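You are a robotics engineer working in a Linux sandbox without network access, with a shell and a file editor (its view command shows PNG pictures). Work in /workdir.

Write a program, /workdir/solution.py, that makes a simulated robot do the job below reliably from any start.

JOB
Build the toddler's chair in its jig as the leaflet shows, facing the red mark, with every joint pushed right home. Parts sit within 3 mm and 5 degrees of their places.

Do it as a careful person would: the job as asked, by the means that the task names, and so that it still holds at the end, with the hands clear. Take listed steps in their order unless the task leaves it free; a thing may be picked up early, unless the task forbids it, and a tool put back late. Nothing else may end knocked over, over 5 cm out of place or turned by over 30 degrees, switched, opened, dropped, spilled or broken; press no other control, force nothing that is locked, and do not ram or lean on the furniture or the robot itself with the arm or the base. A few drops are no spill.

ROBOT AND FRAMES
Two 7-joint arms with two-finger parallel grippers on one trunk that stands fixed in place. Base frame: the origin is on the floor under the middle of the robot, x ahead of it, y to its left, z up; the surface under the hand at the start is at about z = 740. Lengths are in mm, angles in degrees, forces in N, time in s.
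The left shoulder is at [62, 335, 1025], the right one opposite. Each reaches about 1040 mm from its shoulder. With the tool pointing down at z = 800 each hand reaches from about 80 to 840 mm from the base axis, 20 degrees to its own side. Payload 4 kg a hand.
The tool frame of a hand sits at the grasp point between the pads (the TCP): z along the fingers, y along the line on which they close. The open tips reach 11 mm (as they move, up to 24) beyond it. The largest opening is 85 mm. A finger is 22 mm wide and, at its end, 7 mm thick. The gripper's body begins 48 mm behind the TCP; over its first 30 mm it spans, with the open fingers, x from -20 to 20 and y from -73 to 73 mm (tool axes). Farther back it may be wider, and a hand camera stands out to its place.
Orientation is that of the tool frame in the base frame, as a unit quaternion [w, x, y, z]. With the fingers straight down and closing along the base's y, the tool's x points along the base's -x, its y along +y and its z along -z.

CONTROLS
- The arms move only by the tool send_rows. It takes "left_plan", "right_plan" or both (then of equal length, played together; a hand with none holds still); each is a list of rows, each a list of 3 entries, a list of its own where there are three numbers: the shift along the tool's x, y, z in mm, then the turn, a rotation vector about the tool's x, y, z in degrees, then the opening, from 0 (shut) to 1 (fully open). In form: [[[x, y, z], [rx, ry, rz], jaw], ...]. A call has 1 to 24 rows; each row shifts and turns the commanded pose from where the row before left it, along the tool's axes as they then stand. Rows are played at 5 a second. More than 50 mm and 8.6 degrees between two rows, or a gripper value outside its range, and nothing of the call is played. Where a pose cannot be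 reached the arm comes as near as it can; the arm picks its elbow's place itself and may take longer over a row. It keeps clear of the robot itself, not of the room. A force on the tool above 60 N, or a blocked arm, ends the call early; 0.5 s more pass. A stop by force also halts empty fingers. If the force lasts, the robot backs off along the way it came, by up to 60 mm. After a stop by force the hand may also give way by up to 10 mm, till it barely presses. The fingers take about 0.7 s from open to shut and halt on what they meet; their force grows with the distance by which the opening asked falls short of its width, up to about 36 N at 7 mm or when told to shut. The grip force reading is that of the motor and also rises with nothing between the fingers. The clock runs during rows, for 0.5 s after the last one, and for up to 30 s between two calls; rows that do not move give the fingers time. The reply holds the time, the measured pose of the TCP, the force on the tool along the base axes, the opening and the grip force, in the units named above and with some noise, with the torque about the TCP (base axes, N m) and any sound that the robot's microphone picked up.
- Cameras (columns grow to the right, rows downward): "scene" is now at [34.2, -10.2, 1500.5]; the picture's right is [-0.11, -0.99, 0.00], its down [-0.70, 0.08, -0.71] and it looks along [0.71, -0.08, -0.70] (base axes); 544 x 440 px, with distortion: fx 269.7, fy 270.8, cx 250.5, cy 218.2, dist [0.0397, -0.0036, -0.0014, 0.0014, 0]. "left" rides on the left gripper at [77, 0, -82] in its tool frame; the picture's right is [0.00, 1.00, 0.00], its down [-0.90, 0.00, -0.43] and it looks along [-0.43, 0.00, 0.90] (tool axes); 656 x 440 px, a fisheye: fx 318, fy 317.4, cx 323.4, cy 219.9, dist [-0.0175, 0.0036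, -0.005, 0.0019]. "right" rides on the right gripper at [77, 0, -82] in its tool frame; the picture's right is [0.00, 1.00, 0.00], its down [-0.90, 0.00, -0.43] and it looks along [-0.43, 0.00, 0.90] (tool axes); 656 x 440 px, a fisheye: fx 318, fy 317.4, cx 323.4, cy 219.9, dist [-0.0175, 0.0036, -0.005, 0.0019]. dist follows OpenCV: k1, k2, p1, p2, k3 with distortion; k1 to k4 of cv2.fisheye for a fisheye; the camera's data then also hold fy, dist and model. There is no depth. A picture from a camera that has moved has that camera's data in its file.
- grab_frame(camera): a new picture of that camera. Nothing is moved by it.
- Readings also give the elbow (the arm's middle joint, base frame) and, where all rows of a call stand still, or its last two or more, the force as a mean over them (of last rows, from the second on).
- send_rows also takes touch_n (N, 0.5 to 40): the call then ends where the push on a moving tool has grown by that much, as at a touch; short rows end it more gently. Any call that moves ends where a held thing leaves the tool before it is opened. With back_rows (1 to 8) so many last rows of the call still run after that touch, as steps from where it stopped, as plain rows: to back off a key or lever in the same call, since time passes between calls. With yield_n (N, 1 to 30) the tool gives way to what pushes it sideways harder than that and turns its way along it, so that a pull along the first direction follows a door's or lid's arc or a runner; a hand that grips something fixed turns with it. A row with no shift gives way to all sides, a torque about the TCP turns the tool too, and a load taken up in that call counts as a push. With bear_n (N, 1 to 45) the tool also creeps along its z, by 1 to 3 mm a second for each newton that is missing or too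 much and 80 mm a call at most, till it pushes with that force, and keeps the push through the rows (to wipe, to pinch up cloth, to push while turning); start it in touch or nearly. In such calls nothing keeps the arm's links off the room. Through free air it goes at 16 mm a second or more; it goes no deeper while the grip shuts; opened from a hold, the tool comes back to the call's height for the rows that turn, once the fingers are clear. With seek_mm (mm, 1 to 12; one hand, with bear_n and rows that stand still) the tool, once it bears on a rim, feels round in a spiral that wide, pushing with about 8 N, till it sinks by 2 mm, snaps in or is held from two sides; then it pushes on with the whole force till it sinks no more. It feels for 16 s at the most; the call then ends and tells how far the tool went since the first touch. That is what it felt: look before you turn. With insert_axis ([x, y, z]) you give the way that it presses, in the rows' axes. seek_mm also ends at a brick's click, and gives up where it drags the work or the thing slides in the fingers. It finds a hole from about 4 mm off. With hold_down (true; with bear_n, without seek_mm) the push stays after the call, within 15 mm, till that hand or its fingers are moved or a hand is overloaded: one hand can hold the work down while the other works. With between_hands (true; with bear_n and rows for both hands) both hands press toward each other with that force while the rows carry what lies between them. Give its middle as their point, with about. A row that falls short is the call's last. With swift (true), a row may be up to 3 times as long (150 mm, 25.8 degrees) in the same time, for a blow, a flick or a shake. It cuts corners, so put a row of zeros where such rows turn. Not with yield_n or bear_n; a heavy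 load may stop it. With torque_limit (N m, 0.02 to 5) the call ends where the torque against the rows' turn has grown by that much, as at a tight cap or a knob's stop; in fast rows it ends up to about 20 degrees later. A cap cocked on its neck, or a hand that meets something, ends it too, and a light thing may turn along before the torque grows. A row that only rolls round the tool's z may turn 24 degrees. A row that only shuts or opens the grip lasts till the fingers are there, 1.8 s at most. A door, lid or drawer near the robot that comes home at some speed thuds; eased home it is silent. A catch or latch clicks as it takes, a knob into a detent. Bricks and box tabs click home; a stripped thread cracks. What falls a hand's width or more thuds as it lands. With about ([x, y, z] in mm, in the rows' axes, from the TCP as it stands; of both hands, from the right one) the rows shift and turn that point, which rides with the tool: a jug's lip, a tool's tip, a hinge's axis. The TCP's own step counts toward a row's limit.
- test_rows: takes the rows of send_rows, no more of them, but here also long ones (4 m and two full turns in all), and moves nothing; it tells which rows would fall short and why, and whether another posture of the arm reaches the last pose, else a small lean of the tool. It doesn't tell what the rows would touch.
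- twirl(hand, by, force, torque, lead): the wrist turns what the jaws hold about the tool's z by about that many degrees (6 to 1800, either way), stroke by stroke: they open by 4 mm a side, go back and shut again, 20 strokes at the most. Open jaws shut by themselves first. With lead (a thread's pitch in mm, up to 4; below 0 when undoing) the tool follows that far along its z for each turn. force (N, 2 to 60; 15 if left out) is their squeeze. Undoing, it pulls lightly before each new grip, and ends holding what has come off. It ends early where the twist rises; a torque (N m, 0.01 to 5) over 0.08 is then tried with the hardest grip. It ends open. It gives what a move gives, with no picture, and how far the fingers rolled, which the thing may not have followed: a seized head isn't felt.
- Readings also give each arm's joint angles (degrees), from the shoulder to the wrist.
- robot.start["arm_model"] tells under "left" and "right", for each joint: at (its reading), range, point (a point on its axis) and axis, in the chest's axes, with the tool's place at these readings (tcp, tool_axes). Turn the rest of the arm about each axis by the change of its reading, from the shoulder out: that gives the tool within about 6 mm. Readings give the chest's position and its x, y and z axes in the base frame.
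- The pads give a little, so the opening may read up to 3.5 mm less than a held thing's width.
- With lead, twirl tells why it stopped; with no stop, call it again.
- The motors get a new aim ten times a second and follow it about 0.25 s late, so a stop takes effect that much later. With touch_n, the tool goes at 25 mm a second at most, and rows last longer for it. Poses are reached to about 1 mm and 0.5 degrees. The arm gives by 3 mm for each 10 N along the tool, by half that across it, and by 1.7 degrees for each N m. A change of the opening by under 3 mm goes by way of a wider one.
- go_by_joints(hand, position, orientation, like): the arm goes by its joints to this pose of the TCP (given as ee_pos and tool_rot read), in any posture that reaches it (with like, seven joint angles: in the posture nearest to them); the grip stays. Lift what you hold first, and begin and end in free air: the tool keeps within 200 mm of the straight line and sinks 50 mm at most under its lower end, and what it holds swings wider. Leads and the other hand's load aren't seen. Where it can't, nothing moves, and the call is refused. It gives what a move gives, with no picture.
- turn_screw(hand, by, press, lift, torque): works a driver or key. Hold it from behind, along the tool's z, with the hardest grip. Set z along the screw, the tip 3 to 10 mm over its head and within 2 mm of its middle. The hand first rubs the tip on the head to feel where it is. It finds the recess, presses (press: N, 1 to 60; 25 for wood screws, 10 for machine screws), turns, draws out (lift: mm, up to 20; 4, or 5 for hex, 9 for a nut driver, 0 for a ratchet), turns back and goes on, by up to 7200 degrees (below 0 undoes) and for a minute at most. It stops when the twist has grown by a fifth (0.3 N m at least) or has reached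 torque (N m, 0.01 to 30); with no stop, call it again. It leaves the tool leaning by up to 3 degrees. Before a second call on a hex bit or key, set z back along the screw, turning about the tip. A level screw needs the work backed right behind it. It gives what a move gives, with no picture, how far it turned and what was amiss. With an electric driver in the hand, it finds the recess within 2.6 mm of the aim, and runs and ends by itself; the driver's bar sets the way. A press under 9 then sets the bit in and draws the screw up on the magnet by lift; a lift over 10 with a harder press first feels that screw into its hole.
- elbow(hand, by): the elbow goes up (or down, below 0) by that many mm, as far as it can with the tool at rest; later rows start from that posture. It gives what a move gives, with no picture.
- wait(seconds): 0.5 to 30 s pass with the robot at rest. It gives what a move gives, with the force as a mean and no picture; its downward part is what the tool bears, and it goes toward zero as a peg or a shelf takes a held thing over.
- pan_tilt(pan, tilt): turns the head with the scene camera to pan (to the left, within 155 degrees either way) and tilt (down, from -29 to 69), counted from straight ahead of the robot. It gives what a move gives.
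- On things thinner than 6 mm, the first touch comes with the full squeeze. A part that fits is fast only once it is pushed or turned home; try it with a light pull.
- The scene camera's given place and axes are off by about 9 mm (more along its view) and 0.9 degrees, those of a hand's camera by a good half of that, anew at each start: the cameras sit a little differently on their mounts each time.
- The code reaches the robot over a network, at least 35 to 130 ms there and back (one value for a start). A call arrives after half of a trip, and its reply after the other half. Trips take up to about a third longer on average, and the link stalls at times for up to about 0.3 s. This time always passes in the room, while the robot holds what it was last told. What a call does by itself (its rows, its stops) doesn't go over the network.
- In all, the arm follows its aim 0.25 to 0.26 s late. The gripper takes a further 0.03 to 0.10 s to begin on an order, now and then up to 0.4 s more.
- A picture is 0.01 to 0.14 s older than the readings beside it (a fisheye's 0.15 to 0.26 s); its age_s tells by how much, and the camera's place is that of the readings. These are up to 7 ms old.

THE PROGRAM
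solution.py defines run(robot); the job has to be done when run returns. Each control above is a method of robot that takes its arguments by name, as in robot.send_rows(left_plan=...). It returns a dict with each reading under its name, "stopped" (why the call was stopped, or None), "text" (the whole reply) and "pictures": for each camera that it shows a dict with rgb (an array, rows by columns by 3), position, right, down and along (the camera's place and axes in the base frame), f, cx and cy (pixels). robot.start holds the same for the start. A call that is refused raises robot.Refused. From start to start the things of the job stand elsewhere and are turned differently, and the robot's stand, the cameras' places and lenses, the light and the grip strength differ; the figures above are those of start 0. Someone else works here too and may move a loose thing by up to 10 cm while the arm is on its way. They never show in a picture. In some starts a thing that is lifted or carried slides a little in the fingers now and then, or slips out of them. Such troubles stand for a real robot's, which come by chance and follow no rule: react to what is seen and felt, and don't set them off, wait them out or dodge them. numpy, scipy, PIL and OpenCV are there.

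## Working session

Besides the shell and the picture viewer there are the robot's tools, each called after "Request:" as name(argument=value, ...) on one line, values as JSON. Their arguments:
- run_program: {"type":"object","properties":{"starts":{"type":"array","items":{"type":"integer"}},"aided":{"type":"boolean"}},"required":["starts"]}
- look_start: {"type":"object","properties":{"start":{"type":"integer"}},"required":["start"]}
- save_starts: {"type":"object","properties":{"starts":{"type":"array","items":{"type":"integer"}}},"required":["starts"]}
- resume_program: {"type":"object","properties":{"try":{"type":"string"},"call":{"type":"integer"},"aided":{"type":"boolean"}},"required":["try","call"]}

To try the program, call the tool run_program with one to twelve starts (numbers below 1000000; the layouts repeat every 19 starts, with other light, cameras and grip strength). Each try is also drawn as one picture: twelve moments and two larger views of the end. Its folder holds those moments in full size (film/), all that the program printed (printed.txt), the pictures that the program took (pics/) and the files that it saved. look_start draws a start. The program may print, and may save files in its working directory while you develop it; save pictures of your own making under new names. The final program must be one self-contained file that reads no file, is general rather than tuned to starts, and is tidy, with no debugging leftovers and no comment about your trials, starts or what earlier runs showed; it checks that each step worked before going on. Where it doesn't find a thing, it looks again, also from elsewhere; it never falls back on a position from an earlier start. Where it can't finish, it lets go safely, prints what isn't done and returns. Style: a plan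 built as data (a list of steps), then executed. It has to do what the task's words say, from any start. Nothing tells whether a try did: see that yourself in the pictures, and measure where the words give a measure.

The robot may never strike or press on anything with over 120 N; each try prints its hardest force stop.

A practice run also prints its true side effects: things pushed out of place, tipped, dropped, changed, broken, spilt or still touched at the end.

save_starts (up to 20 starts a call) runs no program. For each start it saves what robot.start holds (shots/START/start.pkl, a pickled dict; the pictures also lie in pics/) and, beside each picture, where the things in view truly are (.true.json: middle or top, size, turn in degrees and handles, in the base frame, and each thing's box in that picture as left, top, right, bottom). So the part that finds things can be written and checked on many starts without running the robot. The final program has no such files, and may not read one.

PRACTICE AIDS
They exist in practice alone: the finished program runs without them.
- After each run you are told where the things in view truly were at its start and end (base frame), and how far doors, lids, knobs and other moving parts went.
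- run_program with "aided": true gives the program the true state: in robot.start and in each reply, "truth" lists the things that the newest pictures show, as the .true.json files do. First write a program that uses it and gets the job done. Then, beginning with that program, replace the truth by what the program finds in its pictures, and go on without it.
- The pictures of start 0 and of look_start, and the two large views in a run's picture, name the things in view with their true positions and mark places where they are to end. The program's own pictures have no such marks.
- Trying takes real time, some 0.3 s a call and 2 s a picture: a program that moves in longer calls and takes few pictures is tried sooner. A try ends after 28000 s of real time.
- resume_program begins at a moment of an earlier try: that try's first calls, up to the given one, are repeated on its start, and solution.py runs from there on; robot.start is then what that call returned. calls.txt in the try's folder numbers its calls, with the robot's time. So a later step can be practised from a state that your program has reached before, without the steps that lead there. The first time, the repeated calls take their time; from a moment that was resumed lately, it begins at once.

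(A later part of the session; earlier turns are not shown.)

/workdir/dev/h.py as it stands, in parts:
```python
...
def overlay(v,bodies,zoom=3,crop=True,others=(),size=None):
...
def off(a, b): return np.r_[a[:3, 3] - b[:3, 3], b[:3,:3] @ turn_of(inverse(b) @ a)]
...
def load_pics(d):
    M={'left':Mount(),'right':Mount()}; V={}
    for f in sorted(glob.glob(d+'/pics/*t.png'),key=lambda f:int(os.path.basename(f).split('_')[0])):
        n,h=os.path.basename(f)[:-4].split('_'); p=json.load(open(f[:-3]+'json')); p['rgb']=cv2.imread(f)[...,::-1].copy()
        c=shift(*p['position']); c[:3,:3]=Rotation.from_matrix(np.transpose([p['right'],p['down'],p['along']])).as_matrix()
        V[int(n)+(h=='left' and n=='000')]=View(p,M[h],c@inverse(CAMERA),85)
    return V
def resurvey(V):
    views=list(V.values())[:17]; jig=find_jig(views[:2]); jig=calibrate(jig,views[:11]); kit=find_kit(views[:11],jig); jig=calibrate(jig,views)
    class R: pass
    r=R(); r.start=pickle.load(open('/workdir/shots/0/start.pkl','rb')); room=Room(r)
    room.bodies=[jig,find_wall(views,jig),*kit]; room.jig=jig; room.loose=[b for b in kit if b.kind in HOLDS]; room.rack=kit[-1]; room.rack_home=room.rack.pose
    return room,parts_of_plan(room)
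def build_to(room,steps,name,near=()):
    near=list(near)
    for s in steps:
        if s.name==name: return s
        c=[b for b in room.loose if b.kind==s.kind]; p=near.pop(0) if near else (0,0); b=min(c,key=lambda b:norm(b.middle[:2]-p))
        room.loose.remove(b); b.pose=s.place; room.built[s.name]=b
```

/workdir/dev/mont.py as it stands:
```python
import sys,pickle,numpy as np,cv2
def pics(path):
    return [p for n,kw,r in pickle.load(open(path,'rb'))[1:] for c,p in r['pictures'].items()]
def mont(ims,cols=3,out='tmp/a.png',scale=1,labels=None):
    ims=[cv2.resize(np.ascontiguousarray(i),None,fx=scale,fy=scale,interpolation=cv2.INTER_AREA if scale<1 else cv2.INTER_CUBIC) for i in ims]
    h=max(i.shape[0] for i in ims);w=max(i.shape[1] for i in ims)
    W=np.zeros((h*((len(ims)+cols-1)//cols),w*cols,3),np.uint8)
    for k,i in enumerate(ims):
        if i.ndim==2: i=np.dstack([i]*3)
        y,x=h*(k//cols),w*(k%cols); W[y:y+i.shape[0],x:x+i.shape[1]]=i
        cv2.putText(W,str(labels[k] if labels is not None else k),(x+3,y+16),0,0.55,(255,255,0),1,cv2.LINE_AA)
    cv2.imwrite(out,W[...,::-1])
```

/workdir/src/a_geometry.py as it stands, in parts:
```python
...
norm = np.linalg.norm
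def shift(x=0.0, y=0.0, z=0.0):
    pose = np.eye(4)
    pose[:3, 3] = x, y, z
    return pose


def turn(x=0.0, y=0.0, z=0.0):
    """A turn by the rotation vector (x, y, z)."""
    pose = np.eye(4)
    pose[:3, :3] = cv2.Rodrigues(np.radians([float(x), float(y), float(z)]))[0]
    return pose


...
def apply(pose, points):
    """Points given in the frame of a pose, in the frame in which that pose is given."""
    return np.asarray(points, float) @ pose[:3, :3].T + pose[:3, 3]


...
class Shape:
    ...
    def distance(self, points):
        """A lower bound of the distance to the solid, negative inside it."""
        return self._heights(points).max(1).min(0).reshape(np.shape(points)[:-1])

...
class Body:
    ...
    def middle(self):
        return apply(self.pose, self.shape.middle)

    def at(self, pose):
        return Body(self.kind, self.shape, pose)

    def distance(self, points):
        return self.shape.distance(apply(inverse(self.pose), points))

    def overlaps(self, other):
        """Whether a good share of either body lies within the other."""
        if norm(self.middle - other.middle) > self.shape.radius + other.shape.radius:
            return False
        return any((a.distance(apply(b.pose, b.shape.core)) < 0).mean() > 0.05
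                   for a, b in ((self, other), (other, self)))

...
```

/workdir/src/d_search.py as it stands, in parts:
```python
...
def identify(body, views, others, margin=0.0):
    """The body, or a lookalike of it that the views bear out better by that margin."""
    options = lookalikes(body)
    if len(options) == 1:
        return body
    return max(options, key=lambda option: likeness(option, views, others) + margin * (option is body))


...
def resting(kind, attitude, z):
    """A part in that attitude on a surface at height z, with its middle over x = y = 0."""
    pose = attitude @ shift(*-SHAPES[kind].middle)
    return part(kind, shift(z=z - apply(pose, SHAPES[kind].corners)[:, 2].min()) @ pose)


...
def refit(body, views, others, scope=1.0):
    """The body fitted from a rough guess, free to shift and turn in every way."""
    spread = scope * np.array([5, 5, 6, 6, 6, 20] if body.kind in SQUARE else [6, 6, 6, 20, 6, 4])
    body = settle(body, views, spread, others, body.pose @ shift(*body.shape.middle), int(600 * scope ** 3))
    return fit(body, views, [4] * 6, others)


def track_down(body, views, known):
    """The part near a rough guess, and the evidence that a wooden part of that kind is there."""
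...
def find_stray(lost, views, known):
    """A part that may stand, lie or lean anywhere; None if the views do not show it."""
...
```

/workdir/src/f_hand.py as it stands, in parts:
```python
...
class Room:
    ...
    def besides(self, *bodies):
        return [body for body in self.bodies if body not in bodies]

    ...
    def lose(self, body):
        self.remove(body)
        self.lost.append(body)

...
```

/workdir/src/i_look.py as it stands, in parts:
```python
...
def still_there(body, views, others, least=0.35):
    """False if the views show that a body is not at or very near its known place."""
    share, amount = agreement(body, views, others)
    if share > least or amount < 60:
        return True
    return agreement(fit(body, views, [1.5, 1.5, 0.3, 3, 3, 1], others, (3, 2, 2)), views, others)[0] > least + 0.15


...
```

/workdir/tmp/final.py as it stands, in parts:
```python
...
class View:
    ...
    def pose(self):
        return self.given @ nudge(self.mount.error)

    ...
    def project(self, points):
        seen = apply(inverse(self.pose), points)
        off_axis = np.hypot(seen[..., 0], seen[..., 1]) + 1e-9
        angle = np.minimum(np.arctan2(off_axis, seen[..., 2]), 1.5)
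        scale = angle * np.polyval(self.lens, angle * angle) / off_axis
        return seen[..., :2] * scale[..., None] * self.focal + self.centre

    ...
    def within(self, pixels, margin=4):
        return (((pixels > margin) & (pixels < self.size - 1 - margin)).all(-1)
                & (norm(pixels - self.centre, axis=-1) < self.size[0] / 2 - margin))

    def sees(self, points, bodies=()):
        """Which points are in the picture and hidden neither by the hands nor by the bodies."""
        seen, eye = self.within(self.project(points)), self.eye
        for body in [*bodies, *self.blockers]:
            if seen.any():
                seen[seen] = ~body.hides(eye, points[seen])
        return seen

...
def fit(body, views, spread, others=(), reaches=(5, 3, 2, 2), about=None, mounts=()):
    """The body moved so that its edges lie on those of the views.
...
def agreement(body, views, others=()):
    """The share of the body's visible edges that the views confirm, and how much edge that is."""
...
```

```bash
cd /workdir; cat dev/h.py dev/t47.py dev/mk.py dev/rec.py dev/show.sh; ls runs | tail -20; ls runs/035_start60 runs/035_start60/film
```

```text
import glob,pickle,time,sys,os
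for f in sorted(glob.glob('/workdir/src/[a-y]_*.py')): exec(compile(open(f).read(),f,'exec'))
exec(open('/workdir/dev/mont.py').read())
np.set_printoptions(precision=2,suppress=True,linewidth=160)
def tool_of(r,h):
    q=r[h+'_tool_rot'];T=shift(*r[h+'_ee_pos']);T[:3,:3]=Rotation.from_quat([*q[1:],q[0]]).as_matrix();return T
def load_views(path,mounts):
    V=[];last=None
    for n,kw,r in pickle.load(open(path,'rb')):
        if 'time_s' in r: last=r
        if n=='start': continue
        for c,p in r.get('pictures',{}).items():
            if c=='scene': continue
            v=View(p,mounts[c],tool_of(last,c),last[c+'_opening']); v.hand=c; v.reading=last; v.truth=r.get('truth'); V.append(v)
    return V
def overlay(v,bodies,zoom=3,crop=True,others=(),size=None):
    im=cv2.resize(v.rgb,None,fx=zoom,fy=zoom,interpolation=cv2.INTER_CUBIC);A=[]
    for b in bodies:
        o=Outline(v,b,[x for x in [*bodies,*others] if x is not b])
        if not len(o.points): continue
        px,_=o.drawn(b.pose);px=(px+.5)*zoom-.5;A.append(px)
        for p,c in zip(px,o.contour): cv2.circle(im,(int(round(p[0])),int(round(p[1]))),1 if zoom>1.5 else 0,(0,255,255) if c else (255,0,255),-1)
    if crop and A:
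        A=np.vstack(A);lo=np.maximum(A.min(0)-8*zoom,0).astype(int);hi=(A.max(0)+8*zoom).astype(int);im=im[lo[1]:hi[1],lo[0]:hi[0]]
        if im.shape[0]>im.shape[1]: im=np.rot90(im)
    if size:
        k=min(size[0]/im.shape[1],size[1]/im.shape[0]); im=cv2.resize(np.ascontiguousarray(im),None,fx=k,fy=k,interpolation=cv2.INTER_AREA)
    return im
def B(kind,x,y,z,yaw): return Body(kind,SHAPES[kind],shift(x,y,z)@turn(z=yaw))
def desc(b): return f"{b.kind} {b.pose[:3,3]} yaw {np.degrees(np.arctan2(b.pose[1,0],b.pose[0,0])):.2f} lean {lean_of(b.pose):.2f}"
def dimfit(make,d0,pose,views,others=(),spread=(3,3,0,0,0,2),its=4):
    """fits dimensions by moving the sampled edge points with the nearest corners"""
    from scipy.optimize import minimize
    d=np.array(d0,float);b=Body('x',Shape(make(*d)),pose)
    def sc(d,b):
        bb=Body('x',Shape(make(*d)),b.pose);bb=fit(bb,views,spread,others,reaches=(2,2));return agreement(bb,views,others)[0],bb
    best,b=sc(d,b)
    for st in (1,0.5,0.25)[:its]:
        for i in range(len(d)):
            for sg in (1,-1):
                moved=False
                while True:
                    e=d.copy();e[i]+=sg*st;s,bb=sc(e,b)
                    if s>best: best,b,d,moved=s,bb,e,True
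                    else: break
                if moved: break
    print('dims',d,'score',round(best,3),desc(b));return b
import json
NAMES={'slotted leg':'leg','plain rail':'plain rail','pinned rail':'pinned rail','seat board':'board','square peg':'peg','grooved post':'post'}
def truth_bodies(things): return [B(NAMES[t['name']],*t['centre'][:2],t['foot_top_z'][0],t['yaw']) for t in things]
def start_truth(s):
    seen={}
    for f in glob.glob(f'/workdir/shots/{s}/pics/*.true.json'):
        for t in json.load(open(f))['things']: seen[(t['name'],tuple(t['centre']))]=t
    return truth_bodies(seen.values())
def start_views(s):
    st=pickle.load(open(f'/workdir/shots/{s}/start.pkl','rb'))
    return [View(st['pictures'][h],Mount(),tool_of(st,h),85) for h in ('left','right')]
def load_run(d,mounts=None):
    """log, views (each with .call) of a recorded try"""
    mounts=mounts or {'left':Mount(),'right':Mount()}
    L=pickle.load(open(d+'/log.pkl','rb'));files={c:sorted(glob.glob(f'{d}/pics/*_{c}.png'),key=lambda f:int(os.path.basename(f).split('_')[0])) for c in ('left','right','scene')}
    V=[]
    for i,(n,kw,r) in enumerate(L):
        if 'time_s' in r: last=r
        for c,p in r.get('pictures',{}).items():
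            f=files[c].pop(0)
            if c=='scene': continue
            p=dict(p,rgb=cv2.imread(f)[...,::-1].copy())
            v=View(p,mounts[c],tool_of(last,c),min(85,max(0,last[c+'_opening']))); v.hand=c; v.reading=last; v.truth=r.get('truth'); v.call=i; v.tool=tool_of(last,c); V.append(v)
    return L,V,mounts
def load_cal(s):
    cal=pickle.load(open('/workdir/tmp/cal.pkl','rb'))
    d=[d for d in cal if d.endswith(f'start{s}')][0]
    L,V,M=load_run('/workdir/'+d)
    for h in M: M[h].error=cal[d][1][h]
    return L,V,Body('jig',SHAPES['jig'],cal[d][0])
DEBUG=False
def fake_room(s):
    class R: pass
    r=R(); r.start=pickle.load(open(f'/workdir/shots/{s}/start.pkl','rb')); room=Room(r)
    room.bodies=[part(k,p) for k,p in pickle.load(open(f'/workdir/tmp/kit{s}.pkl','rb'))]
    room.jig=jig=room.bodies[0]; T=start_truth(s)
    if s in (6,14): room.bodies=[b for b in room.bodies if b.kind!='leaflet']+[part('leaflet',jig.pose@shift(280,200))]
    for b in room.bodies:
        if b.kind=='post': b.pose=min(T,key=lambda x:norm(x.middle-b.middle)).pose
    room.loose=[b for b in room.bodies if b.kind in HOLDS]
    return room,parts_of_plan(room)
def cdesc(c): return f"{c.hand.name[0]} s{slant_of(c.pick.tool):.0f}/{slant_of(c.put.tool):.0f} r{c.skew[0]},{c.skew[1]}" + (f" g{c.grasp.cost} e{c.put.tool[2,3]-(c.step.place@c.grasp.pose)[2,3]:.0f}" if c.grasp else str((c.put.tool-c.pick.tool)[:3,3]))
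def plan_view(bodies,k=0.5,marks=()):
    im=np.full((int(850*k),int(1300*k),3),255,np.uint8)
    P=lambda p:np.stack([(600-p[...,1])*k,(1130-p[...,0])*k],-1).astype(np.int32)
    for b in bodies:
        for pc in b.shape.pieces: cv2.polylines(im,[cv2.convexHull(P(apply(b.pose,pc)))],True,(200,100,0) if b.kind in HOLDS else (0,0,160),1)
    for sd in (1,-1): cv2.circle(im,tuple(map(int,P(shoulder_of(sd)))),int(728*k),(0,200,0),1)
    for m in marks: cv2.circle(im,tuple(map(int,P(np.array(m)))),5,(255,0,0),-1)
    return im
def load(d):
    L,V,M=load_run(d); N=[(c,k['state']) for c,k in pickle.load(open(d+'/notes.pkl','rb')) if 'state' in k]
    M['right'].error=np.array(N[-1][1]['mounts'][0]);M['left'].error=np.array(N[-1][1]['mounts'][1])
    return L,{v.call:v for v in V},N
NAMES.update({'ladder slat':'slat','arched top rail':'top rail'})
def room_at(L,N,call):
    class R: pass
    r=R(); r.start=[x[2] for x in L[:call+1] if 'time_s' in x[2]][-1]; room=Room(r)
    st=[s for c,s in N if c<=call][-1]
    room.bodies=[part(k,np.array(p)) for k,p,l in st['bodies']]; room.loose=[b for b,x in zip(room.bodies,st['bodies']) if x[2] is True]; room.jig=room.bodies[0]
    for h,m in zip(room.hands,st['mounts']): h.mount.error=np.array(m)
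    room.built={n:room.bodies[i] for n,i in st.get('built',{}).items()}; room.holders=[part(k,np.array(p)) for k,p in st.get('holders',[])]; room.rack=next((b for b in room.bodies if b.kind=='rack'),None)
    return room,parts_of_plan(room)
def note(*a,**k): print(*a)
def off(a, b): return np.r_[a[:3, 3] - b[:3, 3], b[:3,:3] @ turn_of(inverse(b) @ a)]
exec(open('/workdir/dev/relief.py').read())
def drop_case(n,kinds=None):
    global STATES
    if 'STATES' not in globals(): STATES=pickle.load(open('/workdir/tmp/states.pkl','rb'))
    g=np.random.default_rng(n); s=n%19; k=g.choice([i for i,st in enumerate(s for s in PLAN if isinstance(s,Step)) if not kinds or st.kind in kinds])
    room,steps=fake_room(s); bs,i,H=STATES[s][k]
    room.bodies=[part(a,p) for a,p,l in bs]; room.loose=[b for b,x in zip(room.bodies,bs) if x[2]]; room.jig=room.bodies[0]; room.holders=[part(*h) for h in H]
    room.built=dict(enumerate(b for b in room.besides(*room.loose) if b.kind in HOLDS))
    b=room.bodies[i]; st=steps[k]; room.remove(b); R=Relief(room.bodies,2000)
    while True:
        share=0 if g.random()<0.5 else g.random()
        xy=(b.middle+share*(part(st.kind,st.place).middle-b.middle))[:2]+g.normal(0,70 if b.kind in SQUARE else 35,2)
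        yaw=g.uniform(0,360) if b.kind in SQUARE else np.degrees(np.arctan2(b.pose[1,0],b.pose[0,0]))+g.normal(0,20)
        roll=0 if b.kind=='board' or 'rail' in b.kind and g.random()<0.4 else g.choice([90,-90])
        att=turn(z=yaw)@turn(x=roll)@turn(z=90*g.integers(4)*(b.kind in SQUARE))
        c=resting(b.kind,att,TABLE_Z); c.pose=shift(*xy)@c.pose; d=R.rest(c)
        tilt=norm(turn_of(inverse(c.pose)@d.pose))
        if tilt<(30 if b.kind!='peg' else 22) and xy[0]>room.jig.middle[0]-170 and d.middle[2]<935: break
    room.lay(d); return room,st,d,tilt
def notes_of(d,key): return {c:k[key] for c,k in pickle.load(open(d+'/notes.pkl','rb')) if key in k}
def calls(L,a,b):
    for i in range(a,b+1):
        n,kw,r=L[i]; h=kw.get('hand') or kw.get('camera') or ('left' if 'left_plan' in kw else 'right')
        if 'time_s' in r and n!='grab_frame': print(i,n[:7],h[0],round(r['time_s']),np.round(r[h+'_ee_pos']),'F',r[h+'_ft_force'],'T',r[h+'_torque'],'op',r[h+'_opening'],(r['stopped'] or '')[:70],r.get('heard') or '')
def load_pics(d):
    M={'left':Mount(),'right':Mount()}; V={}
    for f in sorted(glob.glob(d+'/pics/*t.png'),key=lambda f:int(os.path.basename(f).split('_')[0])):
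        n,h=os.path.basename(f)[:-4].split('_'); p=json.load(open(f[:-3]+'json')); p['rgb']=cv2.imread(f)[...,::-1].copy()
        c=shift(*p['position']); c[:3,:3]=Rotation.from_matrix(np.transpose([p['right'],p['down'],p['along']])).as_matrix()
        V[int(n)+(h=='left' and n=='000')]=View(p,M[h],c@inverse(CAMERA),85)
    return V
def resurvey(V):
    views=list(V.values())[:17]; jig=find_jig(views[:2]); jig=calibrate(jig,views[:11]); kit=find_kit(views[:11],jig); jig=calibrate(jig,views)
    class R: pass
    r=R(); r.start=pickle.load(open('/workdir/shots/0/start.pkl','rb')); room=Room(r)
    room.bodies=[jig,find_wall(views,jig),*kit]; room.jig=jig; room.loose=[b for b in kit if b.kind in HOLDS]; room.rack=kit[-1]; room.rack_home=room.rack.pose
    return room,parts_of_plan(room)
def build_to(room,steps,name,near=()):
    near=list(near)
    for s in steps:
        if s.name==name: return s
        c=[b for b in room.loose if b.kind==s.kind]; p=near.pop(0) if near else (0,0); b=min(c,key=lambda b:norm(b.middle[:2]-p))
        room.loose.remove(b); b.pose=s.place; room.built[s.name]=b
exec(open('dev/h.py').read())
def truth_off(b): return ''
V=load_pics('runs/035_start61'); room,steps=resurvey(V); st=build_to(room,steps,'front left leg',[(472,-213),(454,-491)])
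b=min([b for b in room.loose if b.kind=='leg'],key=lambda b:norm(b.middle[:2]-(442,-323))); b.pose=st.place; room.lose(b)
views=[V[c] for c in V if 138<=c<=148]
T=resting('leg',turn(z=-15)@turn(y=90),740); T.pose=shift(375,-169)@T.pose
s=fit(identify(refit(T,views,room.bodies),views,room.bodies),views,[2]*6,room.bodies,(2,2)); print(s.middle,agreement(s,views,room.bodies),[o.kind for o in room.bodies if s.overlaps(o)])
for o in room.loose:
    if o.kind=='plain rail': print(o.middle,agreement(o,views,room.besides(o)),lengthwise(o,views,room.besides(o),100).middle)
recover(room,views); print(room.lost)
"""mk.py [run_dir step_name_or_index] builds a dev solution.py"""
import sys,glob,pickle
s=''.join(open(f).read() for f in sorted(glob.glob('/workdir/src/[a-y]_*.py')))
res=None
if len(sys.argv)>1:
    N=[(c,k['state']) for c,k in pickle.load(open(sys.argv[1]+'/notes.pkl','rb')) if 'state' in k]
    c,res=[x for x in N if x[0]<=int(sys.argv[2])][-1]; print('state of call',c)
open('/workdir/solution.py','w').write(s+open('/workdir/dev/rec.py').read()+f'\nTORTURE={__import__("os").environ.get("TORTURE",0)}\nPASS={__import__("os").environ.get("PASS",0)}\nRESUME={res!r}\n')


import pickle, time, traceback
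_run = run
class _Rec:
    def __init__(s, robot):
        s._r=robot; s.start=robot.start; s.Refused=robot.Refused; s.log=[('start',{},s.lean(robot.start))]; s.t=0; s.by=collections.Counter()
    def lean(s,r):
        r=dict(r); r['pictures']={c:{k:v for k,v in p.items() if k!='rgb'} for c,p in r.get('pictures',{}).items()}; return r
    def __getattr__(s,n):
        def f(**kw):
            t=time.time(); r=getattr(s._r,n)(**kw); s.t+=time.time()-t; s.by[n]+=time.time()-t; s.log.append((n,kw,s.lean(r))); return r
        return f
NOTES=[]; LOG=open('notes.txt','w')
def note(*a, **k):
    if a:
        print(f'[{len(REC.log)-1}]', *a, file=LOG, flush=True)
        if a[0].startswith('TROUBLE'): print(f'[{len(REC.log)-1}]', *a)
    if k: NOTES.append((len(REC.log)-1,k))
def run(robot):
    global REC
    np.set_printoptions(precision=1,suppress=True,linewidth=160)
    REC=_Rec(robot); t=time.time()
    try: _run(REC)
    except Exception: print(traceback.format_exc(limit=-3)); print(traceback.format_exc(),file=LOG,flush=True)
    finally:
        pickle.dump(REC.log,open('log.pkl','wb')); pickle.dump(NOTES,open('notes.pkl','wb'))
        print('real',round(time.time()-t),{k:round(v) for k,v in REC.by.items()},'cpu',round(time.process_time()),'MB',__import__('resource').getrusage(0).ru_maxrss//1000,file=LOG,flush=True)

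def off(a, b):
    return np.r_[a[:3, 3] - b[:3, 3], b[:3,:3] @ turn_of(inverse(b) @ a)]
def truth_off(body):
    T = [r['truth'] for n, kw, r in REC.log if r.get('truth')]
    T = [t for t in (T[-1] if T else []) if body.kind.split()[0] in t['name']]
    if not T: return ''
    t = min(T, key=lambda t: norm(t['centre'] - body.middle))
    return f"true {t['centre'] - body.middle} tilt {t['tilt']}"
def cdesc(c): return f"{c.hand.name[0]} s{slant_of(c.pick.tool):.0f}/{slant_of(c.put.tool):.0f} r{c.skew[0]},{c.skew[1]}" + (f" g{c.grasp.cost} e{c.put.tool[2,3]-(c.step.place@c.grasp.pose)[2,3]:.0f}" if c.grasp else str((c.put.tool-c.pick.tool)[:3,3]))
def state_of(room):
    return dict(bodies=[(b.kind, b.pose.tolist(), b in room.loose) for b in room.bodies], mounts=[h.mount.error.tolist() for h in room.hands], built={n: room.bodies.index(b) for n, b in room.built.items()}, lost=[(b.kind, b.pose.tolist()) for b in room.lost], holders=[(b.kind, b.pose.tolist()) for b in room.holders], rack_home=room.rack and room.rack_home.tolist())
def start(room):
    if not RESUME: return survey(room)
    room.bodies = [part(k, np.array(p)) for k, p, l in RESUME['bodies']]
    room.loose = [b for b, x in zip(room.bodies, RESUME['bodies']) if x[2]]
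    room.jig = room.bodies[0]
    room.built = {n: room.bodies[i] for n, i in RESUME['built'].items()} if 'built' in RESUME else dict(zip([s.name for s in PLAN], [b for b in room.besides(*room.loose) if b.kind in HOLDS]))
    room.lost, room.holders = ([part(k, np.array(p)) for k, p in RESUME.get(key, [])] for key in ('lost', 'holders'))
    room.rack = next(b for b in room.bodies if b.kind == 'rack'); room.rack_home = np.array(RESUME.get('rack_home', room.rack.pose))
    for h, m in zip(room.hands, RESUME['mounts']): h.mount.error = np.array(m)

_swing = Hand.swing
_rng = np.random.default_rng()
def _torture(self, stance):
    if self.load and _rng.random() < TORTURE * min(1, norm(stance.tool[:3, 3] - self.tool[:3, 3]) / 400):
        mid = self.joints + _rng.random() * (stance.joints - self.joints)
        tool = arm_at(self.side, mid)[0]
        if tool[0, 3] > self.room.jig.middle[0] - 60 - 60 * (self.load.kind not in SQUARE):
            with contextlib.suppress(Refused): _swing(self, Stance(tool, mid))
            fallen, self.load = self.held, None
            self.grip(min(85, self.opening + 7)); self.grip(0)
            note('let fall', fallen.kind, fallen.middle)
            raise Slipped(fallen)
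    _swing(self, stance)
Hand.swing = _torture
_carry = Planner.carry
def _forced(self, step, parts):
    return (PASS and _rng.random() < PASS and self.direct(step, parts) and self.by_hand_over(step, parts)) or _carry(self, step, parts)
Planner.carry = _forced
awk -v a=$2 -v b=$3 '{n=substr($1,2,length($1)-2)+0} n>=a&&n<=b' /workdir/runs/$1/notes.txt | grep -v "\] rack\|\] seen" | sed 's/np.float64//g; s/  */ /g; s/\(\.[0-9][0-9]\)[0-9]*/\1/g' | cut -c1-${4:-135}; echo
031_start46
031_start47
031_start48
031_start49
031_start50
031_start51
032_start46
033_start52
033_start53
033_start54
033_start55
033_start56
033_start57
034_start53
035_start58
035_start59
035_start60
035_start61
035_start62
035_start63
runs/035_start60:
calls.txt
film
film.png
pics
printed.txt
solution.py

runs/035_start60/film:
00_0s.png
01_50s.png
02_157s.png
03_225s.png
04_359s.png
05_493s.png
06_760s.png
07_1128s.png
08_1409s.png
09_1651s.png
10_2060s.png
11_2350s.png
```

```bash
cd /workdir; export OMP_NUM_THREADS=1; cp -r src tmp/src_bak7; cat runs/035_start61/printed.txt; time python dev/t47.py; sed -n 125,160p runs/035_start61/calls.txt | cut -c1-120
```

```text
front left leg: the leg slipped out of the fingers
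front left leg: a leg is nowhere to be seen
front left leg: a leg is nowhere to be seen
front left leg: a leg is nowhere to be seen
front left leg: a leg is nowhere to be seen
front left leg: a leg is nowhere to be seen
Not done: front left leg, front right leg, back rail, front rail, left rail, right rail, rear middle board, front middle board, back board, front board, left peg, right peg, left post, right post, lowest slat, middle slat, highest slat, top rail, putting the rack back, looking the chair over.
[ 374.65 -168.74  758.43] (np.float64(0.716567858711648), np.float64(467.1470001711352)) ['plain rail']
LENGTHWISE plain rail -92.25 0.19960570994301197 -10.920440993138449
[ 377.55 -263.14  757.  ] (np.float64(0.20702708658501767), np.float64(393.3793131458827)) [ 360.83 -353.81  757.09]
[ 564.09 -292.19  757.  ] (np.float64(0.6288888832510708), np.float64(385.84261629897094)) [ 564.09 -292.19  757.  ]
FOUND leg [ 374.78 -168.57  759.  ] [ -59.61 -268.33  -63.12] lean 90 [0.7, 469.42] 
NOT THERE plain rail [ 377.55 -263.14  757.  ] [0.27, 258.53]
[]
125 287.0 s grab_frame
126 291.4 s go_by_joints
127 292.4 s wait
128 292.5 s grab_frame
129 296.3 s go_by_joints
130 307.0 s go_by_joints
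131 308.0 s wait
132 308.1 s grab_frame
133 312.1 s go_by_joints
134 313.2 s wait
135 313.2 s grab_frame
136 315.6 s go_by_joints
137 316.6 s wait
138 316.7 s grab_frame
139 318.7 s go_by_joints
140 319.8 s wait
141 319.8 s grab_frame
142 323.8 s go_by_joints
143 324.9 s wait
144 325.0 s grab_frame
145 326.9 s go_by_joints
146 327.9 s wait
147 328.0 s grab_frame
148 332.7 s go_by_joints
149 333.7 s wait
150 333.8 s grab_frame
151 336.9 s go_by_joints
152 348.7 s go_by_joints
153 349.8 s wait
154 349.9 s grab_frame
155 390.0 s go_by_joints
156 391.1 s wait
157 391.1 s grab_frame
158 394.0 s go_by_joints
159 395.1 s wait
160 395.1 s grab_frame
real	0m44.948s
user	0m44.679s
sys	0m0.732s
```

```bash
cd /workdir; export OMP_NUM_THREADS=1; cat > dev/t48.py <<'E'
exec(open('dev/h.py').read())
def truth_off(b): return ''
V=load_pics('runs/035_start61'); room,steps=resurvey(V); st=build_to(room,steps,'front left leg',[(472,-213),(454,-491)])
b=min([b for b in room.loose if b.kind=='leg'],key=lambda b:norm(b.middle[:2]-(442,-323))); b.pose=st.place; room.lose(b)
print(list(V))
for nm,views in (('a',[V[c] for c in V if 138<=c<=148]),('b',[V[c] for c in V if 110<=c<=154])):
    o=min([o for o in room.loose if o.kind=='plain rail'],key=lambda o:o.middle[0]); K=room.besides(o)
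    print(agreement(o,views,K),still_there(o,views,K)); f=fit(o, views, [1.5, 1.5, 0.3, 3, 3, 1], K, (3, 2, 2)); print(off(f.pose,o.pose),agreement(f,views,K))
    s=find_stray(o,views,K); print(off(s.pose,o.pose),agreement(s,views,K))
    print([(x.kind[:4],*np.round(agreement(x,views,room.besides(x)),2).tolist()) for x in room.loose])
mont([overlay(v,[o],3,size=(500,400)) for v in views if v.sees(o.middle[None])[0]][:6],3)
E
python dev/t48.py; cat dev/mont.py
```

```text
[1, 0, 6, 9, 13, 19, 23, 26, 30, 34, 37, 41, 45, 49, 54, 57, 61, 66, 77, 92, 96, 107, 120, 124, 138, 141, 144, 148, 151, 154, 159, 162, 165, 168, 172, 175, 178, 183, 187, 190, 193, 197, 200, 203, 207, 211, 214, 217, 220, 223, 226, 231, 235, 238, 241, 244, 248, 251, 255, 258, 261, 264, 267, 271, 274, 278, 283, 286, 289, 292, 296, 299, 302, 306, 309, 312, 315, 318, 322, 325, 329, 334, 337, 340, 343, 347, 350, 353, 357, 360, 363, 366, 370, 373, 377, 381]
(np.float64(0.20702708658501767), np.float64(393.3793131458827)) False
[-2.14  0.62 -0.01  0.76  0.08  0.22] (np.float64(0.4266859778197113), np.float64(392.16110926701026))
LENGTHWISE plain rail -83.25 3.8799250979443363 0.07689353175376645
[-17.77 -96.88   0.     0.    -0.     0.42] (np.float64(0.37405427371350325), np.float64(319.6717268497741))
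[('post', 0.51, 84.42), ('post', 0.47, 95.03), ('slat', 0.49, 124.12), ('slat', 0.42, 279.09), ('slat', 0.52, 31.25), ('pinn', 0.7, 389.09), ('pinn', 0.54, 472.3), ('plai', 0.21, 393.38), ('plai', 0.63, 385.84), ('top ', 0.86, 143.19), ('boar', 0.59, 651.9), ('boar', 0.69, 609.49), ('boar', 0.6, 445.67), ('boar', 0.77, 331.77), ('peg', 0.43, 57.19)]
(np.float64(0.28424506898266005), np.float64(704.9054649136971)) True
[-1.72 -0.71 -0.17 -2.63  0.29  0.05] (np.float64(0.5238248402283855), np.float64(705.1158915187129))
import sys,pickle,numpy as np,cv2
def pics(path):
    return [p for n,kw,r in pickle.load(open(path,'rb'))[1:] for c,p in r['pictures'].items()]
def mont(ims,cols=3,out='tmp/a.png',scale=1,labels=None):
    ims=[cv2.resize(np.ascontiguousarray(i),None,fx=scale,fy=scale,interpolation=cv2.INTER_AREA if scale<1 else cv2.INTER_CUBIC) for i in ims]
    h=max(i.shape[0] for i in ims);w=max(i.shape[1] for i in ims)
    W=np.zeros((h*((len(ims)+cols-1)//cols),w*cols,3),np.uint8)
    for k,i in enumerate(ims):
        if i.ndim==2: i=np.dstack([i]*3)
        y,x=h*(k//cols),w*(k%cols); W[y:y+i.shape[0],x:x+i.shape[1]]=i
        cv2.putText(W,str(labels[k] if labels is not None else k),(x+3,y+16),0,0.55,(255,255,0),1,cv2.LINE_AA)
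    cv2.imwrite(out,W[...,::-1])Traceback (most recent call last):
  File "/workdir/dev/t48.py", line 9, in <module>
    s=find_stray(o,views,K); print(off(s.pose,o.pose),agreement(s,views,K))
                                       ^^^^^^
AttributeError: 'NoneType' object has no attribute 'pose'
```

```bash
cd /workdir; export OMP_NUM_THREADS=1; cat > dev/t48.py <<'E'
exec(open('dev/h.py').read())
def truth_off(b): return ''
V=load_pics('runs/035_start61'); room,steps=resurvey(V); st=build_to(room,steps,'front left leg',[(472,-213),(454,-491)])
b=min([b for b in room.loose if b.kind=='leg'],key=lambda b:norm(b.middle[:2]-(442,-323))); b.pose=st.place; room.lose(b)
views=[V[c] for c in V if 110<=c<=154]
o=min([o for o in room.loose if o.kind=='plain rail'],key=lambda o:o.middle[0]); K=room.besides(o)
T=resting('leg',turn(z=-15)@turn(y=90),740); T.pose=shift(375,-169)@T.pose
s=fit(identify(refit(T,views,K),views,K),views,[2]*6,K,(2,2)); K2=K+[s]
for d in range(-30,12,3):
    f=fit(o.at(o.pose@shift(d)),views,[1.5,1.5,0,0,0,1],K2); print(d,off(f.pose,o.pose),np.round(agreement(f,views,K2),2),np.round(agreement(f,views,K),2),f.overlaps(s))
print([(a.distance(apply(b.pose, b.shape.core)) < 0).mean() for a,b in ((s,o),(o,s))])
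mont([overlay(v,[o,s],3,size=(500,400)) for v in views if v.sees(o.middle[None])[0]][:6],3)
E
python dev/t48.py
```

```text
-30 [ -6.47 -28.38   0.    -0.    -0.    -0.1 ] [  0.46 609.52] [  0.44 649.71] False
-27 [ -5.89 -24.89   0.    -0.    -0.    -0.14] [  0.48 611.35] [  0.45 658.16] False
-24 [ -5.49 -22.57   0.    -0.    -0.    -0.1 ] [  0.5  611.42] [  0.47 662.17] False
-21 [ -4.79 -18.47  -0.    -0.    -0.     0.02] [  0.54 595.37] [  0.5 668.4] False
-18 [ -4.5  -16.79   0.    -0.    -0.     0.04] [  0.55 592.22] [  0.5  672.68] False
-15 [ -4.34 -15.91   0.    -0.    -0.     0.07] [  0.55 590.57] [  0.5  674.47] False
-12 [ -3.85 -13.08   0.    -0.    -0.    -0.  ] [  0.53 578.03] [  0.48 677.93] False
-9 [-3.06 -8.34 -0.   -0.   -0.   -0.07] [  0.53 547.63] [  0.45 688.42] False
-6 [-2.93 -7.47 -0.   -0.   -0.   -0.07] [  0.54 542.9 ] [  0.45 691.58] False
-3 [-1.68 -0.04 -0.   -0.   -0.   -0.06] [  0.59 503.04] [  0.49 706.04] True
0 [-1.61  0.28 -0.   -0.   -0.   -0.06] [  0.59 501.03] [  0.48 704.38] True
3 [-1.55  0.61 -0.   -0.   -0.   -0.06] [  0.59 500.33] [  0.47 703.49] True
6 [-0.41  7.51 -0.   -0.   -0.   -0.06] [  0.55 484.51] [  0.42 707.31] True
9 [-0.23  8.57 -0.   -0.   -0.   -0.07] [  0.55 480.36] [  0.42 707.37] True
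[np.float64(0.10428571428571429), np.float64(0.014285714285714285)]
```

View /workdir/tmp/a.png

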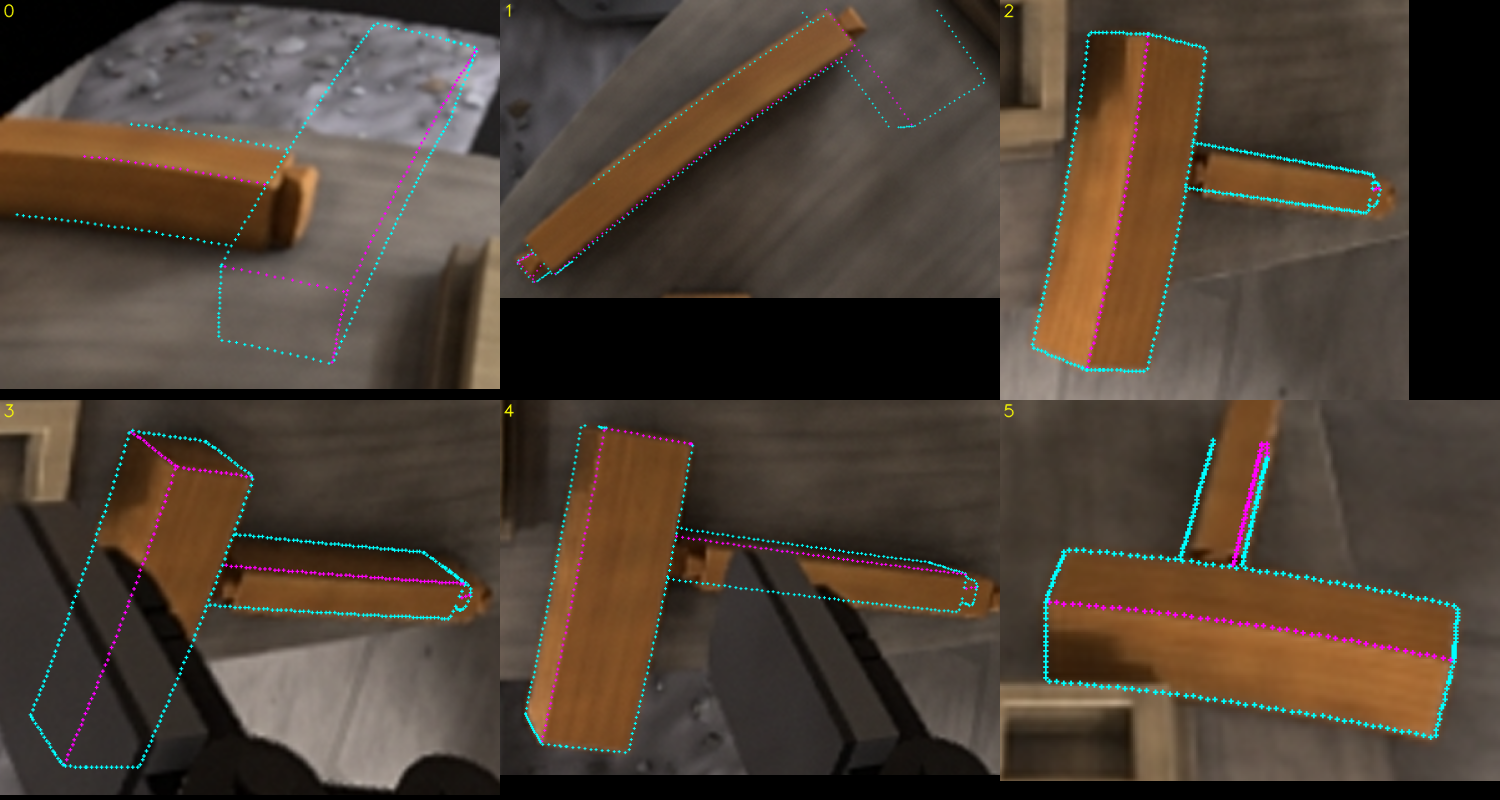

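```bash
cd /workdir; export OMP_NUM_THREADS=1; cat > dev/t49.py <<'E'
exec(open('dev/h.py').read())
def truth_off(b): return ''
V=load_pics('runs/035_start61'); room,steps=resurvey(V); views=list(V.values())[:11]
for b in room.loose:
    if b.kind in ('post','peg','slat'):
        K=room.besides(b); print(b.kind,[(o.kind,[(x.distance(apply(y.pose, y.shape.core)) < 0).mean().round(3) for x,y in ((b,o),(o,b))]) for o in K if o.kind in('stand','rack') and norm(o.middle-b.middle)<170], np.round(agreement(b,views,K),2),track_down(b,views,K)[1])
E
python dev/t49.py; grep -h "FOUND \(peg\|post\)" runs/03[13]*/notes.txt runs/02[789]*/notes.txt | cut -c1-110 | head -50
```

```text
post [('stand', [np.float64(0.001), np.float64(0.043)])] [  0.59 837.05] 166.06764015357706
post [('stand', [np.float64(0.0), np.float64(0.043)])] [  0.54 828.44] 108.55043589712481
slat [('rack', [np.float64(0.0), np.float64(0.0)])] [  0.47 668.81] 120.49130947147859
slat [('rack', [np.float64(0.0), np.float64(0.0)])] [  0.45 729.19] 127.31750101902034
slat [('rack', [np.float64(0.0), np.float64(0.0)])] [  0.52 580.99] 89.57701845095154
peg [('stand', [np.float64(0.001), np.float64(0.466)])] [  0.51 178.23] -inf
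[409] FOUND peg [ 483.9 -290.2  746. ] [ -68.7 -182.6 -184.6] lean 90 [0.65, 137.65] true [-0.9 -1.8 -0. ] til
[665] FOUND post [ 731.7 -522.2  760.2] [  38.2 -184.1 -123.1] lean 83 [0.6, 536.28] true [-5.7 28.2  0.8] til
[505] FOUND peg [549.7  66.6 930.8] [ 0.5  0.2 -0.2] lean 0 [0.64, 252.85] true [ 0.3 -0.6  0.2] tilt 0
[431] FOUND peg [ 664.5 -213.6  767. ] [ 0.4  0.3 -0.2] lean 0 [0.71, 198.99] true [-0.5 -0.4 -0. ] tilt 0
[582] FOUND post [ 612.8 -199.9  754. ] [ -3.3 -78.1 -84.6] lean 90 [0.72, 790.92] true [ 0.2 -0.1 -0. ] tilt 
[688] FOUND peg [ 642.  -238.6  746. ] [ -7.5  44.1 -21.1] lean 90 [0.69, 249.3] true [-0.  -0.4  0. ] tilt 90
[402] FOUND peg [ 647.6 -427.4  799.5] [ 24.4  -3.7 -19.4] lean 89 [0.72, 253.33] true [-0.6 -1.6 -1.5] tilt 9
[404] FOUND peg [568.1 -93.3 930.7] [ 0.4 -0.2 -0.1] lean 0 [0.62, 445.85] true [-0.1  0.3  0.3] tilt 0
[533] FOUND peg [ 550.7 -264.7  746. ] [-41.   -2.1 -21. ] lean 90 [0.74, 257.49] true [ 0.3 -0.3 -0. ] tilt 9
[559] FOUND peg [ 656.9 -530.7  746. ] [ 71.2 -87.6 -73.3] lean 90 [0.74, 268.89] true [ 0.1 -0.3  0. ] tilt 9
[503] FOUND post [ 762.3 -300.8  844.2] [ 0.2  0.2 -2.3] lean 0 [0.65, 759.57] true [-0.3 -0.2 -0.2] tilt 0
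[455] FOUND peg [ 518.2 -363.1  748.5] [ -31.9  -18.  -222.4] lean 91 [0.76, 219.75] true [ 0.8  0.1 -2.5] til
[478] FOUND peg [ 518.6 -363.   749. ] [ 0.6 -0.6  0.5] lean 91 [0.74, 206.89] true [ 0.4  0.  -3. ] tilt 90
[499] FOUND peg [ 513.1 -362.2  749.5] [-5.9 -0.3  0.5] lean 93 [0.71, 215.19] true [-0.1 -0.8 -3.5] tilt 90
[607] FOUND post [ 750.6 -324.8  796.6] [ 106.6   40.3 -287.2] lean 90 [0.76, 736.27] true [ 0.4 -0.2 -0.6] ti
[539] FOUND peg [483.6  44.  910.4] [ -49.4    0.3 -123.2] lean 90 [0.59, 934.42] true [ 0.4 -0.  -0.4] tilt 9
[594] FOUND peg [488.6 -59.5 931.1] [ -0.3  -1.3 -23.6] lean 180 [0.75, 266.78] true [ 0.4  0.5 -0.1] tilt 0
[525] FOUND peg [580.2 -65.7 910.2] [ -25.6    0.  -114.1] lean 90 [0.62, 379.38] true [-0.2  0.7 -0.2] tilt 9
[603] FOUND post [ 778.5 -164.8  777.2] [  25.5   43.5 -227.3] lean 106 [0.71, 855.08] true [-0.5 -0.2 -0.2] t
[773] FOUND post [685.7 -92.  960.2] [11.  -3.1  4.4] lean 3 [0.76, 646.0] true [ 0.3 -0.  -0.2] tilt 3
[552] FOUND peg [ 539.1 -313.9  746. ] [ -9.9  80.9 -73.3] lean 90 [0.72, 234.64] true [-0.1 -0.1  0. ] tilt 9
[630] FOUND post [ 583.3 -320.   754. ] [-104.8    7.4  -92.3] lean 90 [0.7, 686.93] true [ 0.7 -1.  -0. ] til
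[709] FOUND post [624.8 -89.6 956.2] [ 0.9 -0.1 -0.4] lean 0 [0.67, 722.82] true [ 0.2 -0.4 -0.2] tilt 0
[451] FOUND peg [611.3  29.8 931.2] [-0.1 -0.4  0.1] lean 0 [0.72, 406.65] true [-0.3  0.2 -0.2] tilt 0
[528] FOUND post [ 724.9 -333.   777.3] [  -2.2   98.5 -113.2] lean 107 [0.79, 911.16] true [ 0.1 -0.  -0.3] t
[745] FOUND peg [ 469.7 -273.   746. ] [-94.2 144.9 -72.4] lean 90 [0.7, 232.87] true [ 0.3 -0.   0. ] tilt 90
[555] FOUND peg [559.3  -9.7 909.9] [-22.2  -0.1 -21. ] lean 90 [0.56, 1116.21] true [-0.3 -0.3  0.1] tilt 90
[637] FOUND post [766.7  26.2 759.9] [  70.8   42.7 -242.7] lean 94 [0.69, 591.93] true [-0.7 -1.2  0.1] tilt 
[660] FOUND post [781.9  -7.4 758.9] [15.2 11.4 -1. ] lean 90 [0.65, 788.89] true [-0.9 -1.6  0.1] tilt 93
[719] FOUND post [800.2 -19.4 754. ] [20.4 -9.8 -4.9] lean 90 [0.69, 841.24] true [-1.2 -1.6 -0. ] tilt 90
[563] FOUND peg [ 609.9 -154.4  746. ] [ 36.  -21.8 -21.3] lean 90 [0.8, 325.92] true [ 0.1  0.4 -0. ] tilt 90
[588] FOUND peg [ 614.4 -128.8  746. ] [ 2.8 25.7 -0. ] lean 90 [0.82, 311.41] true [-0.4 -0.2 -0. ] tilt 90
[646] FOUND post [ 592. -173.  754.] [-93.7 -92.7 -84.5] lean 90 [0.71, 907.57] true [ 0. -0. -0.] tilt 90
[804] FOUND post [ 603.4 -200.3  754. ] [-86.3 130.1 -90.5] lean 90 [0.78, 849.64] true [-0.4  0.3 -0. ] tilt 
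[866] FOUND post [740.9  33.3 766.1] [ 120.3   26.3 -235.9] lean 98 [0.76, 367.76] true [ 0.1  0.7 -0.1] tilt 
```

```bash
cd /workdir; export OMP_NUM_THREADS=1; cat runs/035_start60/printed.txt; python - <<'E'
exec(open('dev/h.py').read())
V=load_pics('runs/035_start60'); ks=[k for k in V if 535<=k<=680]; print(ks)
def crop(v,p,r=150):
    c=v.project(np.array(p,float)); M=np.float32([[1,0,r*1.3-c[0]],[0,1,r-c[1]]]); return cv2.warpAffine(v.rgb,M,(int(2.6*r),2*r))
ks=[k for k in ks if V[k].within(V[k].project(np.array([885.,-390,765])))][:16]
mont([crop(V[k],(885,-390,765)) for k in ks],4,labels=ks)
E
```

```text
back board: the board slipped out of the fingers
left peg: the parts do not lie as they were last seen
lowest slat: the parts do not lie as they were last seen
Not done: lowest slat, middle slat, highest slat, top rail, putting the rack back, looking the chair over.
[545, 548, 552, 555, 559, 578, 581, 584, 587, 591, 606, 609, 612, 615, 619, 622, 625, 628, 631, 634, 649, 655, 658, 661, 664, 680]
```

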